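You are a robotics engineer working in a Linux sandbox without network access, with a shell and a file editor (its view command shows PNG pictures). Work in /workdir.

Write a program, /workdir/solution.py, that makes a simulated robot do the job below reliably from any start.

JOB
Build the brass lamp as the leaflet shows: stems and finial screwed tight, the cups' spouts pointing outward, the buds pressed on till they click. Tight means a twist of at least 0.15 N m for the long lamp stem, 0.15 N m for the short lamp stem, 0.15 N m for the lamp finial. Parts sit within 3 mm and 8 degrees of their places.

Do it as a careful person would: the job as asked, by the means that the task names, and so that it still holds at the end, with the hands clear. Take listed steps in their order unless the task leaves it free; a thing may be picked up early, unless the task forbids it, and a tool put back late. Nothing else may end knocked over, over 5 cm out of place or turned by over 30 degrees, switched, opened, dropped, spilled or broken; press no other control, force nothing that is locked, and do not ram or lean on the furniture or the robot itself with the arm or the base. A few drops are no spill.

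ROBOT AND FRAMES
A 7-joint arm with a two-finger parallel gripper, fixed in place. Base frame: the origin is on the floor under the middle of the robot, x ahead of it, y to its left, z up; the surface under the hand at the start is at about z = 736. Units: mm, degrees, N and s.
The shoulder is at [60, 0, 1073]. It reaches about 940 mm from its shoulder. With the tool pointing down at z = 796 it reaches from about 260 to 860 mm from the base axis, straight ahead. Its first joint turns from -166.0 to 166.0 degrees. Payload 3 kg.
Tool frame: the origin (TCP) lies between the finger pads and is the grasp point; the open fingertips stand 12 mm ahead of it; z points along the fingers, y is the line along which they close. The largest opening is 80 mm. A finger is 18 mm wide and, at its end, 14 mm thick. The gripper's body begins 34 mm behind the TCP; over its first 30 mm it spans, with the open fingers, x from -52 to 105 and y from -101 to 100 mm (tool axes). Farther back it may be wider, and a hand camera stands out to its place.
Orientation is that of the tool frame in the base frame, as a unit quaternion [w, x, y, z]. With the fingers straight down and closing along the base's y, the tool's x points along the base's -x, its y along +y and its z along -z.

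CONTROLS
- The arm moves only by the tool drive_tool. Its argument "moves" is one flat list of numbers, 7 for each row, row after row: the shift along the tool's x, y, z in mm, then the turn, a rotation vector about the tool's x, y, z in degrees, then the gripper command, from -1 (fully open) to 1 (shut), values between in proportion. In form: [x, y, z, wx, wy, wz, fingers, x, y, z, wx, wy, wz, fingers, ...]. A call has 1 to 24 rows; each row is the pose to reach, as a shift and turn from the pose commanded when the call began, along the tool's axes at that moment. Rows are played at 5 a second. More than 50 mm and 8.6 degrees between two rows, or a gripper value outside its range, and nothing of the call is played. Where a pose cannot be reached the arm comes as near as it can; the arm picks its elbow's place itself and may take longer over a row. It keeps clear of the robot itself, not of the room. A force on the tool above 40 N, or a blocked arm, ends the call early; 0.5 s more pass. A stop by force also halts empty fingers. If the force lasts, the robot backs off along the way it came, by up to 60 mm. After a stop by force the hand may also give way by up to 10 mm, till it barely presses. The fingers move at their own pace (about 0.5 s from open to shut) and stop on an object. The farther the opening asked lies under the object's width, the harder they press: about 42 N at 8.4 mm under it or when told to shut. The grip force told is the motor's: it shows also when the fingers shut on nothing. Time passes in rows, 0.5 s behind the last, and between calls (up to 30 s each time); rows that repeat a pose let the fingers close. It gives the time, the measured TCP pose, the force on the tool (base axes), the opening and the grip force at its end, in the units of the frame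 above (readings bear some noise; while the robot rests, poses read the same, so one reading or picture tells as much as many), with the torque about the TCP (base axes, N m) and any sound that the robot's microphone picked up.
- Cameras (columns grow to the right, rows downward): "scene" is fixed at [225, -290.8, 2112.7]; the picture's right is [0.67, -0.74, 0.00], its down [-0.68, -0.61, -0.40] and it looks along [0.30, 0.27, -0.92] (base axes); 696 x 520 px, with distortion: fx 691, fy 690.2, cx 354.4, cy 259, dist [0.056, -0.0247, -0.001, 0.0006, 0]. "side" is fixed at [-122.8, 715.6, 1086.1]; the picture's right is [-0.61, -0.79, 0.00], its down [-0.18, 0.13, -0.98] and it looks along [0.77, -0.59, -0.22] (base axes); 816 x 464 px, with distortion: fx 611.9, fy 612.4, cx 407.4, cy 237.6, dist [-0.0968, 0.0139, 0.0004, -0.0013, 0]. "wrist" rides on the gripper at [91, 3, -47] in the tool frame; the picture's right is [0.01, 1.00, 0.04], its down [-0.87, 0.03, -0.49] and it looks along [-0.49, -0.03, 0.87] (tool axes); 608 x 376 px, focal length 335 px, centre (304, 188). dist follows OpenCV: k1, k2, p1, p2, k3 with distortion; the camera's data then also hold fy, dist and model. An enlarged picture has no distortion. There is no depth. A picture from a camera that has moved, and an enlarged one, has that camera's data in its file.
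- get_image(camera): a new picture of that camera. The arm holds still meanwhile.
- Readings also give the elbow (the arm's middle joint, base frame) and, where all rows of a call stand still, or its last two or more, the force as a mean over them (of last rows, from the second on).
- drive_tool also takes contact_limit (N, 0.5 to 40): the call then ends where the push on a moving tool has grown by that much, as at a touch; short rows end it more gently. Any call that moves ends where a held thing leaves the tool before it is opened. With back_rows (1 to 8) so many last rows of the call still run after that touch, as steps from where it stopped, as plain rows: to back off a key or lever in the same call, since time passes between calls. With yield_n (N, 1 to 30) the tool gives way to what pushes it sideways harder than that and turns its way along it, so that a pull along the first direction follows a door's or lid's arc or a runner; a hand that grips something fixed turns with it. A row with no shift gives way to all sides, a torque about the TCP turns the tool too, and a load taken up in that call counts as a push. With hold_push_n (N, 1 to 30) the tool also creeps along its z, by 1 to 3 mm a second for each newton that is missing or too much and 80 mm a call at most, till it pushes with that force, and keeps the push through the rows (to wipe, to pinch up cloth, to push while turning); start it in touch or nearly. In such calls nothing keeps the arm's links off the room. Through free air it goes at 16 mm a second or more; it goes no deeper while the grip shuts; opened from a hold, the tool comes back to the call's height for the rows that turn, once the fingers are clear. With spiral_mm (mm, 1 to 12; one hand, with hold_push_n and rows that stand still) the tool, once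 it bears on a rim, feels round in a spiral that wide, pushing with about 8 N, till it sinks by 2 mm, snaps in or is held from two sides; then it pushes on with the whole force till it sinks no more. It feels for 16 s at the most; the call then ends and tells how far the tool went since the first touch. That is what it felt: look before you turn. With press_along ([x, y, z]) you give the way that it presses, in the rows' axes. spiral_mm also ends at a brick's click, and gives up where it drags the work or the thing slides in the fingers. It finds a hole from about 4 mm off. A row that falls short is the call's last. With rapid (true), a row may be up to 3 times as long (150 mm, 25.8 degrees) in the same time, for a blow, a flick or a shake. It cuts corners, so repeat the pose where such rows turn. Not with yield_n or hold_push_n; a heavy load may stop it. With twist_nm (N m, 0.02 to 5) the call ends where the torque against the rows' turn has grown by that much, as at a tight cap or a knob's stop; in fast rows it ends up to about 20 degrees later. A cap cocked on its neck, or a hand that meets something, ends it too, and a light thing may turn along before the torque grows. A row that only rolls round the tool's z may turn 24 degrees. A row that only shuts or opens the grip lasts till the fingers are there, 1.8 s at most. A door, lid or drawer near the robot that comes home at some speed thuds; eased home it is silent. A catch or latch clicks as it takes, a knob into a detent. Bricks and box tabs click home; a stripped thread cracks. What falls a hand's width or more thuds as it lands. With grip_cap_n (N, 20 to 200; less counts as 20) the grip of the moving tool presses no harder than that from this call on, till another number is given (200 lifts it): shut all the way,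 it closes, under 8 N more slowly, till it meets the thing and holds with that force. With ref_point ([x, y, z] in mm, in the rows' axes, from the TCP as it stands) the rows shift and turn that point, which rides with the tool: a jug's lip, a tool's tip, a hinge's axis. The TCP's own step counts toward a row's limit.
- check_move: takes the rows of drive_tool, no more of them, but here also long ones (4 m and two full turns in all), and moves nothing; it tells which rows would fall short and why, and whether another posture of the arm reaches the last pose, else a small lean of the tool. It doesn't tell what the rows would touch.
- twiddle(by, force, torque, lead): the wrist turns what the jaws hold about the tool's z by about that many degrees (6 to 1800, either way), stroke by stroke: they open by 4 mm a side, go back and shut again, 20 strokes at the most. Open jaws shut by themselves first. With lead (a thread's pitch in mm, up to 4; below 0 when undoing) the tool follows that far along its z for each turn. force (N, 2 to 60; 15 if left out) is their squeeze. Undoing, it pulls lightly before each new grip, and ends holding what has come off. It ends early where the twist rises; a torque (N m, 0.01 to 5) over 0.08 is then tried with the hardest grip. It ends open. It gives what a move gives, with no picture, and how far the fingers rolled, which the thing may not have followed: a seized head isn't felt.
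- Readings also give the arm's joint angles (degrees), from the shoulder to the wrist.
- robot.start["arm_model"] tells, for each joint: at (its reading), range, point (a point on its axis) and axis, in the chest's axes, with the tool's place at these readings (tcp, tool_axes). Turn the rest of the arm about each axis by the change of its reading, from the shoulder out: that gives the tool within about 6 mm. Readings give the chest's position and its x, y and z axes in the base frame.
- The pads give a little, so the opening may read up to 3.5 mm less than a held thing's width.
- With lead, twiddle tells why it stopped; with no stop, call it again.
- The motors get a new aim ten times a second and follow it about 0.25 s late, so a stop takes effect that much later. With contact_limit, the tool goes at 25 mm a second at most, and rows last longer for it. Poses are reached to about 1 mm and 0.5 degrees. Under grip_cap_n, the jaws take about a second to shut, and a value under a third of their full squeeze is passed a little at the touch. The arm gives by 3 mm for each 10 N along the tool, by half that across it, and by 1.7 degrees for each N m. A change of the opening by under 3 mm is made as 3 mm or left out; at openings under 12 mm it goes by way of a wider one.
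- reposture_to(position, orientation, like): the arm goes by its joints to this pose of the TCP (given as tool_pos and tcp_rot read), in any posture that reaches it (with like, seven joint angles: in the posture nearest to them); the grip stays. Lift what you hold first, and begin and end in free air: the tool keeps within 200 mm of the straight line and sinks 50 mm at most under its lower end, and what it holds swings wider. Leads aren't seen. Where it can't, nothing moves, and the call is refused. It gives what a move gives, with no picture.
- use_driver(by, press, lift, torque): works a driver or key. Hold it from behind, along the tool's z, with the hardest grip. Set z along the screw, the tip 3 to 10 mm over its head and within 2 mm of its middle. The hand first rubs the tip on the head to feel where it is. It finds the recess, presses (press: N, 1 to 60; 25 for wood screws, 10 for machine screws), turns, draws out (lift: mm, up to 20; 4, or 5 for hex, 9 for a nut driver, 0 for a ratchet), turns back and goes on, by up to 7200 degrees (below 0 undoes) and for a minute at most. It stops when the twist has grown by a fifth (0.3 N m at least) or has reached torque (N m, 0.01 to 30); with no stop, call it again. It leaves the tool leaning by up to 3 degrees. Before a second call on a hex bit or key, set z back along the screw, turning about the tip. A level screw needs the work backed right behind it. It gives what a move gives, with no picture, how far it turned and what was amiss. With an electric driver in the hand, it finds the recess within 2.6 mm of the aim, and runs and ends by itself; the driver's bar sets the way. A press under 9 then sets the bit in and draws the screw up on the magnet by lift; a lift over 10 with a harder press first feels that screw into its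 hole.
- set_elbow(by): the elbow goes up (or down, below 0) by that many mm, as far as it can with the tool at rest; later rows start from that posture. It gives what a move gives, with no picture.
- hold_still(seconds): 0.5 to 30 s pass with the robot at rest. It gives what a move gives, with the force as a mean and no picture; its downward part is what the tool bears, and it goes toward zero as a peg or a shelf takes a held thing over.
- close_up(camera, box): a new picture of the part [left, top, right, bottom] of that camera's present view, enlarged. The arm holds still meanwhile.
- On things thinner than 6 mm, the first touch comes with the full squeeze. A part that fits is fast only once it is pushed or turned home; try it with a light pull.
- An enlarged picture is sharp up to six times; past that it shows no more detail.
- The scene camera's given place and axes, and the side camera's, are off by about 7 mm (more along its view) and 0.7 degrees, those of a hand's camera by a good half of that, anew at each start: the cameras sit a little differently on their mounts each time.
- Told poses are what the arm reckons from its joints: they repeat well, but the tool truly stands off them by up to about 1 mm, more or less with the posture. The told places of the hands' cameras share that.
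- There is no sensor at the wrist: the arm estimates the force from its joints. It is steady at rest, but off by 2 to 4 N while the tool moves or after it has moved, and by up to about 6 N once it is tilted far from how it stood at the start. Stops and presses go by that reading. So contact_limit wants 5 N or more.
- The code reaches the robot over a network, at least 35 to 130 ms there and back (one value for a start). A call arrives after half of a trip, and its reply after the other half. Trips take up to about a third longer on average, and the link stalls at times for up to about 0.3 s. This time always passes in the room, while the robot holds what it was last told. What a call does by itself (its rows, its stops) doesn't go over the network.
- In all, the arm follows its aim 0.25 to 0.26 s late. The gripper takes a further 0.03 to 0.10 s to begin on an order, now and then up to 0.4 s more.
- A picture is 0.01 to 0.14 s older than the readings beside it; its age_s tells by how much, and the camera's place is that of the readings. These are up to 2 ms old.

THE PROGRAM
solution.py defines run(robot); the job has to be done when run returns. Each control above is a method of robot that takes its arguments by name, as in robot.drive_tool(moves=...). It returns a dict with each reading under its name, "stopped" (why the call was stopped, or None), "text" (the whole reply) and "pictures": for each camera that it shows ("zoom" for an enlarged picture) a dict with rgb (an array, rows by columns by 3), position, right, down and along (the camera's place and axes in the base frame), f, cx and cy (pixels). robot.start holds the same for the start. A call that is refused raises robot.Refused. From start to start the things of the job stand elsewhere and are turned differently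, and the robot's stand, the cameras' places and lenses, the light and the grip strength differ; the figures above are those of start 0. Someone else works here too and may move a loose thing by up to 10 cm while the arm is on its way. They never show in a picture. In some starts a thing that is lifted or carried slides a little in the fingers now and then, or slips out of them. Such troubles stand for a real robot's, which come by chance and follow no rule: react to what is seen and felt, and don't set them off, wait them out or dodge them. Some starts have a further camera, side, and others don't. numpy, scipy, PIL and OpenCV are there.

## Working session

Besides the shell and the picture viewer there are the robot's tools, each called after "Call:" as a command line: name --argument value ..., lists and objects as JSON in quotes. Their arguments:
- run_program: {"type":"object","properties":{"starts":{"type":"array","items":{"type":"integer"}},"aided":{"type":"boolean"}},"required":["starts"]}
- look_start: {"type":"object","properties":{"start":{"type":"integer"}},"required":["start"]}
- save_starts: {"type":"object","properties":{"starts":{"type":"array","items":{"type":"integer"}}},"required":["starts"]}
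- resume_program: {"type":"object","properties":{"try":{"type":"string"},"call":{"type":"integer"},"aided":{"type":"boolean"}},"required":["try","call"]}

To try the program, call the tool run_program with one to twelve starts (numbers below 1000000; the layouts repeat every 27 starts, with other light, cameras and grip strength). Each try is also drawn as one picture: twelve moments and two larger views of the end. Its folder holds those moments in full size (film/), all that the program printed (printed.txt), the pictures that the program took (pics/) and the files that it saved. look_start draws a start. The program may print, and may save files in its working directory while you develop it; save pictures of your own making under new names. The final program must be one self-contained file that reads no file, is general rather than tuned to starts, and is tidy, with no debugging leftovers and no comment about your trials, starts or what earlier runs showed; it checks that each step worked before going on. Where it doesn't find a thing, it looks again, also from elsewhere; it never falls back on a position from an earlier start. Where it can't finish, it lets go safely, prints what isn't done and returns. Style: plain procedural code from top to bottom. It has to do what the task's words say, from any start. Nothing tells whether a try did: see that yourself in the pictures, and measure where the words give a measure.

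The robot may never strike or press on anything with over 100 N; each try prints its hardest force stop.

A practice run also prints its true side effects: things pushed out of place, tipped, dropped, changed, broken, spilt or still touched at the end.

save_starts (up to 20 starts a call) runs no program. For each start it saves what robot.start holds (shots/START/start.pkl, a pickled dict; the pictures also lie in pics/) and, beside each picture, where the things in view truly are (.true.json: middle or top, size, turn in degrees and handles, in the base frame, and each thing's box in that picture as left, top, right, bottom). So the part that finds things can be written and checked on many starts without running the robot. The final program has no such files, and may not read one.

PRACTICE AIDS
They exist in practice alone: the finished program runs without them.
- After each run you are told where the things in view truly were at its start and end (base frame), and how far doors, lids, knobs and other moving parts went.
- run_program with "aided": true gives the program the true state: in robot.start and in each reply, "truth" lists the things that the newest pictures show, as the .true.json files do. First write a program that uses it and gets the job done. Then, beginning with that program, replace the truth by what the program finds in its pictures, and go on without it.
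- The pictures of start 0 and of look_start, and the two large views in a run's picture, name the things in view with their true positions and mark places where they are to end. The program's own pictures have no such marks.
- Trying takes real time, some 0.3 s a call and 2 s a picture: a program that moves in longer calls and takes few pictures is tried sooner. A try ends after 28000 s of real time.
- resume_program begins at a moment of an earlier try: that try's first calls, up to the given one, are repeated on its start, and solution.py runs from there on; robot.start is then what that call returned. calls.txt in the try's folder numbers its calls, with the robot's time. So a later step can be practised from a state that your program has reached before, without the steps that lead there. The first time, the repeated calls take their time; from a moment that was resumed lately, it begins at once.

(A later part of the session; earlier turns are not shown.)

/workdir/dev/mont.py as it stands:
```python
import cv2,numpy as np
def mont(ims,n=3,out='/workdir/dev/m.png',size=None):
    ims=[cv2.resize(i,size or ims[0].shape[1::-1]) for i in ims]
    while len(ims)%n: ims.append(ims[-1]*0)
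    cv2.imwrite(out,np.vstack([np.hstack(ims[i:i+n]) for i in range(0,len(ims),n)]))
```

View /workdir/runs/042_start240/film.png

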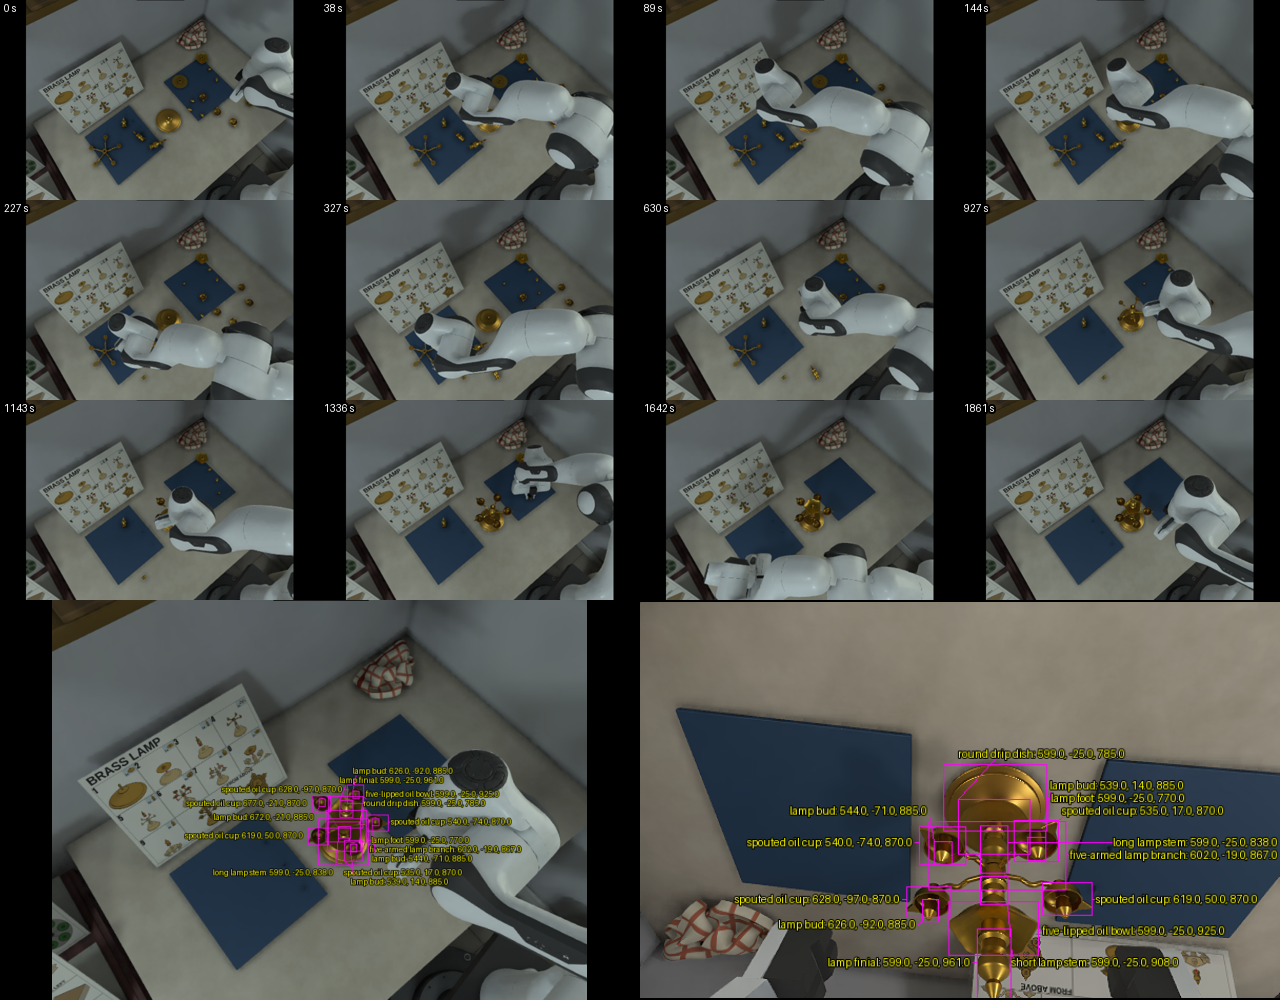

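```bash
cd /workdir && sed -n 1440,1620p solution.py; cat dev/pics.py; ls runs/042_start233/pics | wc -l
```

```text
def plan_lamp_move():
    """A place for the lamp on the bare table, in easy reach and far from the loose parts, and the lift on its way."""
    draw_map(S["lamp"])
    p = S["lamp"]["p"]
    spots = np.array([table_point(azimuth, reach) for reach in range(450, 665, 10)
                      for azimuth in bearing(p) + np.arange(-25, 25, 0.7)])
    spots = spots[(headroom(spots[:, None], 75) == 0) & (at_cells(S["off mats"], spots) < 130)]
    if not len(spots):
        raise RuntimeError("there is no other place for the lamp")
    lifts = 18 - headroom(np.linspace(p, spots, 20, axis=1), 75)
    room = np.min([apart(spots, middle_of(part)) for part in S["parts"]], 0, initial=LAMP_ROOM)
    best = np.argmin(apart(spots, p) + 2 * lifts - 4 * room)
    return spots[best], lifts[best]


def due_parts():
    kind = STEPS[len(S["built"])]
    due = [part for part in S["parts"] if part["kind"] == kind]
    if not due:
        raise RuntimeError(f"no {kind} is to be found")
    return due


def choose_part():
    """The part to take next and its grasp, or None.

    While the lamp is still low, the parts that it would shut in come first.
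    If no part of the kind that is due can be taken, one of its neighbours has to make room.
    """
    due = due_parts()
    if due[0]["kind"] == "long stem":
        for part in sorted(S["parts"], key=lambda part: apart(middle_of(part), S["lamp"]["p"])):
            if part is not due[0] and "taken" not in part and apart(middle_of(part), S["lamp"]["p"]) < 260:
                now, later = plan_grasp(part), plan_grasp(part, finished=True)
                if now and (not later or later["cost"] > now["cost"] + 60):
                    return part, now
    plans = [(part, grasp) for part in due if (grasp := plan_grasp(part))]
    if plans:
        return min(plans, key=lambda plan: plan[1]["cost"])
    for part in sorted(S["parts"], key=lambda part: apart(points_of(part), middle_of(due[0])).min()):
        if apart(points_of(part), middle_of(due[0])).min() < 100 and (grasp := plan_grasp(part)):
            return part, grasp
    return None


# ---------------------------------------------------------------- handling parts

def look_round(p, R, centre):
    """Takes stock round a place from two poses behind a tool pose, and ends at the nearer one."""
    draw_map()
    views = []
    for aside in ((0, 60, 0), (0, -60, 0), (50, 0, -30), (0, 0, -50)):
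        far = way_out(p, R) + R @ aside
        if arm_fits(far, R)[1][0] and hand_fits(far, R, skin(finger_blocks(80), 10), 6):
            travel(far, R)
            views.append(look())
            line(way_out(p, R), R)
            break
    else:
        travel(way_out(p, R), R)
    views.append(look())
    line(p - 60 * R[:, 2], R, step=25)
    views.append(look())
    known = len(S["parts"])
    puzzles = take_stock(views, centre, 75)
    S["stale"] |= len(S["parts"]) < known
    if any(apart(place, centre) < 60 for place in puzzles):
        raise RuntimeError("something has come to lie in the hand's way")


def close_in(part, grasp):
    """Measures a part from where the hand is to take it, until the views and the grasp planned from them agree."""
    for attempt in range(3):
        S["jaws"], S["goal"] = max(grasp["jaws"], 60), grasp
        former, middle = grasp, middle_of(part)
        look_round(grasp["p"], grasp["R"], middle)
        if all(other is not part for other in S["parts"]):
            raise RuntimeError(f"the {part['kind']} isn't where it was")
        grasp, shift = plan_grasp(part, like=former), middle_of(part) - middle
        if grasp and angle_between(former["R"], grasp["R"]) < 15:
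            return grasp
        if (attempt or not grasp) and np.linalg.norm(shift) < 2.5:
            return dict(former, p=former["p"] + shift)
        if not grasp:
            break
    raise RuntimeError(f"no grasp suits the {part['kind']}")


def pick_up(part, grasp):
    """Takes a part and lifts it."""
    p, R = grasp["p"], grasp["R"]
    S["jaws"], S["goal"] = grasp["jaws"], grasp
    line(p - 50 * R[:, 2], R, rest=1)
    if feel_to(p, R) and np.linalg.norm(S["p"] - p) > 2:
        raise RuntimeError(f"the fingers met something on their way to the {part['kind']}")
    held = moved(part, -S["R"].T @ S["p"], S["R"].T)
    set_jaws(0)
    if S["opening"] < UPRIGHT_GRIPS[part["kind"]][1] - 6.5:
        raise RuntimeError(f"the fingers got no proper hold of the {part['kind']}")
    held["p"][1] = (part["p"] - p) @ R[:, 1]
    S["held"] = dict(held, taken=(p, R))
    forget(part)
    play([(p + rise * UP, R) for rise in (3, 8)] + rows_between((p + 15 * UP, R), (way_out(p, R), R), 25))
    S["goal"] = None


def swung(view):
    """The held part, swung between the pads to where it covers the most brass in a view."""
    parts = [moved(S["held"], S["p"], S["R"] @ turn("y", angle)) for angle in range(-90, 91, 5)]
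    return max(parts, key=lambda part: coverage(part, [view]))


def view_of_held(sides):
    """An enlarged view of the held part. Further pictures from beside the hand's place blot out brass behind it."""
    p, R = S["aim"]
    places = [p + 25 * UP + side * R[:, 1] for side in sides]
    views = []
    for place in [q for q in places if arm_fits(q, R)[1][0] and hand_fits(q, R, points_of(S["held"]), 6)] + [p]:
        if sides:
            line(place, R, step=25)
        views.append(dict(look(points_of(in_hand()), 20), held=[]))
    hide(views, everything_but(None))
    return dict(views[-1], **{key: np.minimum.reduce([view[key] for view in views]) for key in ("level", "hidden")})


def fit_held(view):
    """The held part as a view shows it. It is taken to have turned or swung only where a mere slide suits far worse."""
    before, axes = in_hand(), np.kron(np.eye(2), S["R"])
    best = dict(before, score=0.4)
    for start, turning, gain in ((before, [1e4, 1e4, 1e4], 1.3), (before, [30, 0.3, 0.05], 1.18),
                                 (swung(view), [30, 0.3, 0.05], 1.33)):
        hold = axes @ np.diag([0.1, 1e-4, 1e-4] + turning) @ axes.T
        part = fitted(start, [view], hold, (8, 6, 4, 3, 2, 1.5, 1))
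        if part["score"] > best["score"] * gain:
            best = part
    return best


def check_hold():
    """Measures how the part sits in the fingers, and tells whether that is still much as it was taken."""
    for sides in ((), (45, -45)):
        now = fit_held(view_of_held(sides))
        steady = np.linalg.norm(now["p"] - in_hand()["p"]) < 6 and tilt_of(in_hand()["R"].T @ now["R"]) < 4
        if steady and now["score"] > 0.7:
            break
    S["held"] = moved(now, -S["R"].T @ S["p"], S["R"].T)
    return steady


def spot_is_free(spot):
    view = look()
    hide([view], everything_but(None))
    return all(apart(patch["place"], spot) > 35 + patch["size"] / 2 for patch in patches(view))


def set_down():
    """Sets the held part down on a free spot and sees how it rests."""
    for _ in range(3):
        S["goal"] = option = plan_set_down()
        p, R = option["p"], option["R"]
        draw_map()
        travel(p + 70 * UP, R)
        if check_hold():
            if spot_is_free(option["spot"]):
                break
            S["failed"].append(option)
    part = dict(as_left(option), left=S["held"].get("left", []) + [R])
    if not feel_to(p + 12 * UP, R):
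        feel_to(p - 30 * UP, R, step=2)
    if abs(S["p"][2] - p[2]) > 12 and not S["upset"]:
        raise RuntimeError(f"the {part['kind']} didn't come down on the table")
    S["goal"] = None
    let_go(option["jaws"])
    S["parts"].append(part)
    line(S["aim"][0] + 15 * UP, step=8)
    line(way_out(p, R), R, step=25)
    look_round(p, R, middle_of(part))


"""mont.py RUN FROMCALL TOCALL [cols] -> dev/m.png"""
import sys,glob,os,cv2,numpy as np,json
run=sys.argv[1]; a,b=map(int,sys.argv[2:4]); n=int(sys.argv[4]) if len(sys.argv)>4 else 3
L=[l.split() for l in open(f'/workdir/runs/{run}/calls.txt')]
calls=[int(l[0]) for l in L if l[3] in('get_image','close_up')]
files=sorted((f for f in glob.glob(f'/workdir/runs/{run}/pics/*.png') if not os.path.basename(f).startswith('000')),key=lambda f:int(os.path.basename(f).split('_')[0]))
ims=[]
for c,f in zip(calls,files):
    if a<=c<=b:
        im=cv2.resize(cv2.imread(f),(456,282)); cv2.putText(im,str(c),(5,20),0,0.7,(255,255,255),2); ims.append(im)
        j=json.load(open(f[:-3]+'json')); print(c,os.path.basename(f),np.round(j['position']),np.round(j['along'],2))
while len(ims)%n: ims.append(ims[-1]*0)
cv2.imwrite('/workdir/dev/m.png',np.vstack([np.hstack(ims[i:i+n]) for i in range(0,len(ims),n)]))
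514
```

```bash
cd /workdir && grep -n "UPRIGHT_GRIPS" solution.py; sed -n 1165,1300p solution.py; cat dev/build.py; cat dev/none.py
```

```text
1159:UPRIGHT_GRIPS = {"dish": (7, 22), "long stem": (50, 25.7), "branch": (10, 24.2), "short stem": (29.5, 23.9),
1183:    height, width = UPRIGHT_GRIPS[kind]
1539:    if S["opening"] < UPRIGHT_GRIPS[part["kind"]][1] - 6.5:
1812:    width = UPRIGHT_GRIPS[kind][1]
CROOKED = {"long stem": 13, "short stem": 16, "finial": 18, "bud": 21, "cup": 100, "dish": 30, "branch": 30, "bowl": 30}
# How far behind a grasp the hand waits, and how far from the lamp's axis a part is out of its way.
BACK = 110
LAMP_ROOM = 190
STANCES = np.array([hand_down(0, lean) for lean in range(-37, 55)])


def grip_pose(origin, frame, yaw, lean):
    """The tool pose with the pads over a frame's origin and the fingertips' lowest edge level with it."""
    a = np.radians(lean)
    anchor = np.array([-9 * np.sin(2 * a), 0, 12])
    R = frame @ hand_down(yaw, lean)
    return origin + frame[:, 2] * (9 - abs(anchor[0])) * abs(np.sin(a)) - R @ anchor, R


def upright_grasps(part):
    """Grasps from above. `regrasps` tells how often the part has to be set down before it can be mounted."""
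    kind, grasps = part["kind"], []
    height, width = UPRIGHT_GRIPS[kind]
    frame = part["R"] if kind == "cup" else part["R"] @ turn("z", -heading(part["R"][:, 0]))
    for yaw, lean, higher in product(range(0, 360, 12), (0, 20, -20, 30, -30, 44), (0, 3, 6.5)):
        if (higher and kind in ("dish", "bowl")) or (kind == "branch" and not 0 <= lean <= 30):
            continue
        if kind == "cup" and abs(wrap(yaw, 180)) > 36:
            continue
        p, R = grip_pose(part["p"] + (height + higher) * frame[:, 2], frame, yaw, lean)
        ready = 0 <= lean <= 30 * (kind in FLAT) and tilt_of(frame) < 6 and (higher < 6 or kind == "cup")
        if ready and kind == "cup":
            ready = len(S["built"]) < STEPS.index("cup") or bool(mountings(moved(part, -R.T @ p, R.T)))
        if kind != "bud" or higher < 6:
            grasps.append({"p": p, "R": R, "width": width, "regrasps": int(not ready),
                           "cost": abs(lean) / 2 + 6 * higher + (kind == "cup") * abs(wrap(yaw, 180)) / 2})
    return grasps


def standing_lean(held):
    """The hand's lean at which a held part's axis points up."""
    return np.degrees(np.arctan2(held["R"][0, 2], -held["R"][2, 2]))


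def standing_stances(held):
    """The hand's turns that best stand a held part on the bare table, each with how crooked that leaves it."""
    ups = STANCES[:, 2]
    crooked = np.degrees(np.arccos(np.clip(ups @ held["R"][:, 2], -1, 1)))
    lowest = np.minimum((HAND @ ups.T).min(0) - 6.5, (np.vstack(finger_blocks(20)) @ ups.T).min(0) - 1.2)
    allowed = (crooked < CROOKED[held["kind"]]) & (lowest > (points_of(held) @ ups.T).min(0))
    return [(STANCES[k], crooked[k]) for k in np.argsort(crooked) if allowed[k]][:3:2]


def lying_stances(held):
    """The hand's turns that lay a held part down: level, or else as it was taken."""
    R = held["taken"][1]
    return [tipping(R @ held["R"], 90) @ R, R] if 6 < abs(tilt_of(R @ held["R"]) - 90) < 50 else [R]


def turning_grasps(cup):
    """Grasps across a cup that leans, stands on edge or lies upside down, for a turn of the hand to right it.

    The hand rolls to bring the pads square to the rim, as a cup that is pinched askew flips up between them.
    Upside down, the spout lies low enough for the shallowest grasp to pass over it.
    """
    centre, tilt, grasps = cup["p"] + 10.6 * cup["R"][:, 2], tilt_of(cup["R"]), []
    rolls = [roll for roll in range(-18, 19, 6) if abs(roll) < abs(wrap(tilt, 180)) + 3]
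    for yaw, roll, depth in product(range(0, 360, 12), rolls, (11, 8, 5, 2.5, 1.5, 0.5, -0.5)):
        frame = turn("ZX", [yaw, roll])
        spoutward, _, askew = np.abs(frame[:, 1] @ cup["R"])
        if askew > min(0.4, (depth + 2.5) / 20) or (spoutward > 0.7 and (depth > 0 or tilt < 150)):
            continue
        for lean in (0, 20, -20, 32, -32, -28, 43, 48):
            p, R = grip_pose(centre - depth * frame[:, 2], frame, 0, lean)
            stands = standing_stances(moved(cup, -R.T @ p, R.T)) if askew < min(0.25, depth / 20) else []
            grasps.append({"p": p, "R": R, "width": 41, "regrasps": 1 if stands else 2,
                           "cost": (2 * stands[0][1] if stands else 200 + abs(lean) / 2)
                           + 300 * askew + 120 / (depth + 1) + abs(roll) / 2})
    return grasps


@cache
def slanting_pinches(kind, yaw):
    """Where pads that are turned by `yaw` from square meet a lying part nearly face to face: best, and to either side.

    Gives each point (x along the part), the room that the part needs there, and how far off the pads' middles it bears.
    """
    side = np.vstack([np.linspace(piece[:-40:40], piece[40::40], 12).reshape(-1, 3) for piece in SHAPES[kind]])
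    edge = np.vstack([side, side * [-1, 1, 1]])[:, [2, 0, 1]] @ turn("z", yaw)
    balance = LYING_GRIPS[kind][0][0] * np.cos(np.radians(yaw))
    pinches = []
    for shift in range(-12, 13):
        x, y = np.abs(edge[:, 0] - balance - shift), edge[:, 1]
        touching = [np.argmax(np.where(x < 11, sign * y - 0.15 * x, -np.inf)) for sign in (1, -1)]
        middle = y[touching].mean()
        pinches.append((x[touching].max() + abs(shift) / 5, shift, middle, 2 * np.abs(y[x < 18] - middle).max()))
    fair = [pinch for pinch in pinches if pinch[0] < 6]
    return [(turn("z", yaw) @ [balance + shift, middle, 0], np.ceil(width), flaw)
            for flaw, shift, middle, width in {min(pinches), *fair[:1], *fair[-1:]} if flaw < 8 and width < 65]


def lying_grasps(part):
    """Grasps of a lying part. With the fingers leaning toward its base, one turn of the hand stands it up."""
    kind, axis, grasps = part["kind"], part["R"][:, 2], []
    level = turn("ZY", [heading(axis) + 180, 90 - tilt_of(part["R"])])
    stances = [(0, lean) for lean in (48, 43, 30, 15, 0, -15, -28)]
    stances += [(180, lean) for lean in (-32, -28, -24, -15, 0, 15, 30, 44)]
    for rank, (along, width) in enumerate(LYING_GRIPS[kind]):
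        depths = (5.5, 4, 2.5) if kind == "bud" else (9, 6, 3.5, 2)
        for (yaw, lean), roll, depth in product(stances, (0, 10, -10, 18, -18), depths):
            frame = level @ turn("x", roll)
            p, R = grip_pose(part["p"] + along * axis - depth * frame[:, 2], frame, yaw, lean)
            stands = standing_stances(moved(part, -R.T @ p, R.T)) if depth > 3 else []
            grasps.append({"p": p, "R": R, "width": width, "regrasps": 1 if stands else 2,
                           "cost": (stands[0][1] if stands else abs(lean) / 2) + abs(roll) + 100 / depth + 40 * rank})
    for yaw, lean, roll in product(range(10, 360, 10), (0, 20, -20, 32, 44), (0, 12, -12)):
        frame = turn("ZX", [heading(axis) + yaw, roll])
        for point, width, flaw in slanting_pinches(kind, yaw):
            p, R = grip_pose(part["p"] - level @ point - 5.5 * frame[:, 2], frame, 0, lean)
            grasps.append({"p": p, "R": R, "width": width, "regrasps": 2,
                           "cost": 50 + abs(lean) / 2 + 2 * abs(roll) + abs(wrap(yaw, 180)) / 4 + 5 * flaw})
    return grasps


def grasps_of(part):
    tilt = tilt_of(part["R"])
    if part["kind"] == "cup" and tilt > 6:
        return turning_grasps(part) + upright_grasps(part)
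    return lying_grasps(part) if tilt > 50 and part["kind"] in LYING_GRIPS else upright_grasps(part)


def way_out(p, R):
    """Where the tool waits before it takes a part at a pose, and where it carries it to first."""
    return p + 15 * UP - BACK * R[..., 2]


def rated(options):
    """Those of the tool poses where hand and arm have room, the cheapest first, each with its jaws' opening."""
    fitting = []
    for width in {option["width"] for option in options}:
"""build.py [extra.py ...] [--state runs/X/state_N.pkl]"""
import sys,glob,re
a=sys.argv[1:]; state=None
if '--state' in a: i=a.index('--state'); state=a[i+1]; a=a[:i]+a[i+2:]
t=''.join(open(f).read() for f in sorted(glob.glob('/workdir/src/*.py')))
if a:
    if state: t+=f"\nSTATE={open(state,'rb').read()!r}\nCALL0={re.findall(r'state_(\d+)',state)[0]}\n"
    t+=open('/workdir/dev/devlib.py').read()+''.join(open('/workdir/dev/'+f).read() for f in a)
    t=re.sub(r'^(\s*)#D ',r'\1',t,flags=re.M)
else:
    t=re.sub(r'^\s*#D .*\n','',t,flags=re.M)
compile(t,'solution.py','exec'); open('/workdir/solution.py','w').write(t)
```

```bash
cd /workdir && python3 dev/build.py none.py && cat dev/devlib.py | head -80
```

```text
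# ======== development only
import pickle, time, traceback
_LOG = open("log.txt", "w", buffering=1)
np.set_printoptions(precision=2, suppress=True, linewidth=200, legacy="1.25")
CAP = 3000
def log(*a):
    print(*a, file=_LOG)
class _Spy:
    def __init__(s, robot): s._r = robot; s.start = robot.start; s.Refused = robot.Refused; s.n = globals().get("CALL0", 0); s.truth = robot.start.get("truth"); s.t = 0
    def __getattr__(s, name):
        def call(**kw):
            a = {k: v for k, v in kw.items() if k != "moves"}
            if "moves" in kw: a["n"] = len(kw["moves"]) // 7; a["to"] = [round(v, 1) for v in kw["moves"][-7:]]
            try: r = getattr(s._r, name)(**kw)
            except s._r.Refused as e:
                log("   REFUSED", name, a, e); raise
            s.n += 1; s.t = r.get("clock", s.t)
            if r.get("stopped"): r = dict(r, stopped=r["stopped"].replace("the force on the tool changed by as much as was asked; the commanded pose now lies on the row's line, as far along as","TOUCH"))
            if "box" in a: a["box"] = [int(v) for v in a["box"]]
            if "truth" in r: s.truth = r["truth"]
            skip = ("text", "pictures", "chest position", "chest axes", "elbow", "truth", "tcp_rot", "joints allow a turn about the tool's z of", "taken")
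            short = {"tool_pos": "p", "ft_force": "F", "mean force": "mF", "wrist_torque": "T", "opening": "op", "grasp_force": "gf", "joint angles": "q", "clock": "t"}
            log(f"  #{s.n} {name}", " ".join(f"{k}={v}" for k, v in a.items()).replace(", ", ","), "->", " ".join(f"{short.get(k, k)}={[int(x) for x in v] if k == 'joint angles' else v}" for k, v in r.items() if k not in skip and v is not None and "of its own" not in k and not k.startswith("stopped in")).replace(", ", ","))
            return r
        return call
NAMES = {"lamp foot": "foot", "round drip dish": "dish", "five-armed lamp branch": "branch", "five-lipped oil bowl": "bowl", "spouted oil cup": "cup", "long lamp stem": "long stem", "short lamp stem": "short stem", "lamp finial": "finial", "lamp bud": "bud"}
def truth(kind, cam=None):
    if cam: S["robot"].get_image(camera=cam)
    t = S["robot"].truth
    t = t["things"] if isinstance(t, dict) else t
    return [(x["centre"], x["yaw"], x["tilt"], x["foot_top_z"], {k: v for k, v in x.items() if k not in ("name", "centre", "size", "yaw", "tilt", "foot_top_z", "box")}) for x in t if NAMES.get(x["name"]) == kind]
def yaws():
    return [(truth(k) or [[0, None]])[0][1] for k in ("foot", "dish", "long stem", "branch", "short stem", "bowl", "finial")] if S["robot"].truth else ""
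def side(P, size=120):
    c = S["sidecam"]; d = np.asarray(P, float) - c["position"]; z = d @ c["along"]
    u = np.array([d @ c["right"], d @ c["down"]]) / z * c["f"] + [c["cx"], c["cy"]]; h = size / 2 / z * c["f"]
    S["robot"].close_up(camera="side", box=np.clip([u[0] - h, u[1] - h, u[0] + h, u[1] + h], 0, [816, 464, 816, 464]).tolist())
import zlib
def dev_begin(robot):
    S["robot"] = _Spy(robot)
    if "STATE" in globals():
        S.update(pickle.loads(zlib.decompress(STATE))); S["failed"] = [x for x in S["failed"] if isinstance(x, dict)]; note(robot.start)
        SHAPES["lamp"] = SHAPES["foot"] + [x for p in S["built"] for x in pieces_of(p)]
        S["off mats"] = distance_to(stamped([np.vstack([cell_places(S["floor"]), points_of(S["lamp"])])])); set_bounds(cell_places(S["off mats"] == 0))
        return True
    S["sidecam"] = {k: v for k, v in robot.start["pictures"].get("side", {}).items() if k != "rgb"}
def checkpoint():
    n = S["robot"].n
    open(f"state_{n}.pkl", "wb").write(zlib.compress(pickle.dumps({k: v for k, v in S.items() if k not in ("robot", "map", "off mats", "beyond")}))); log("CHECKPOINT", n, "built", len(S["built"]), f"cpu {time.process_time():.0f}")
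def dev_end():
    if S["sidecam"] and S["lamp"]: side(S["lamp"]["p"] + 130 * UP, 300)
```

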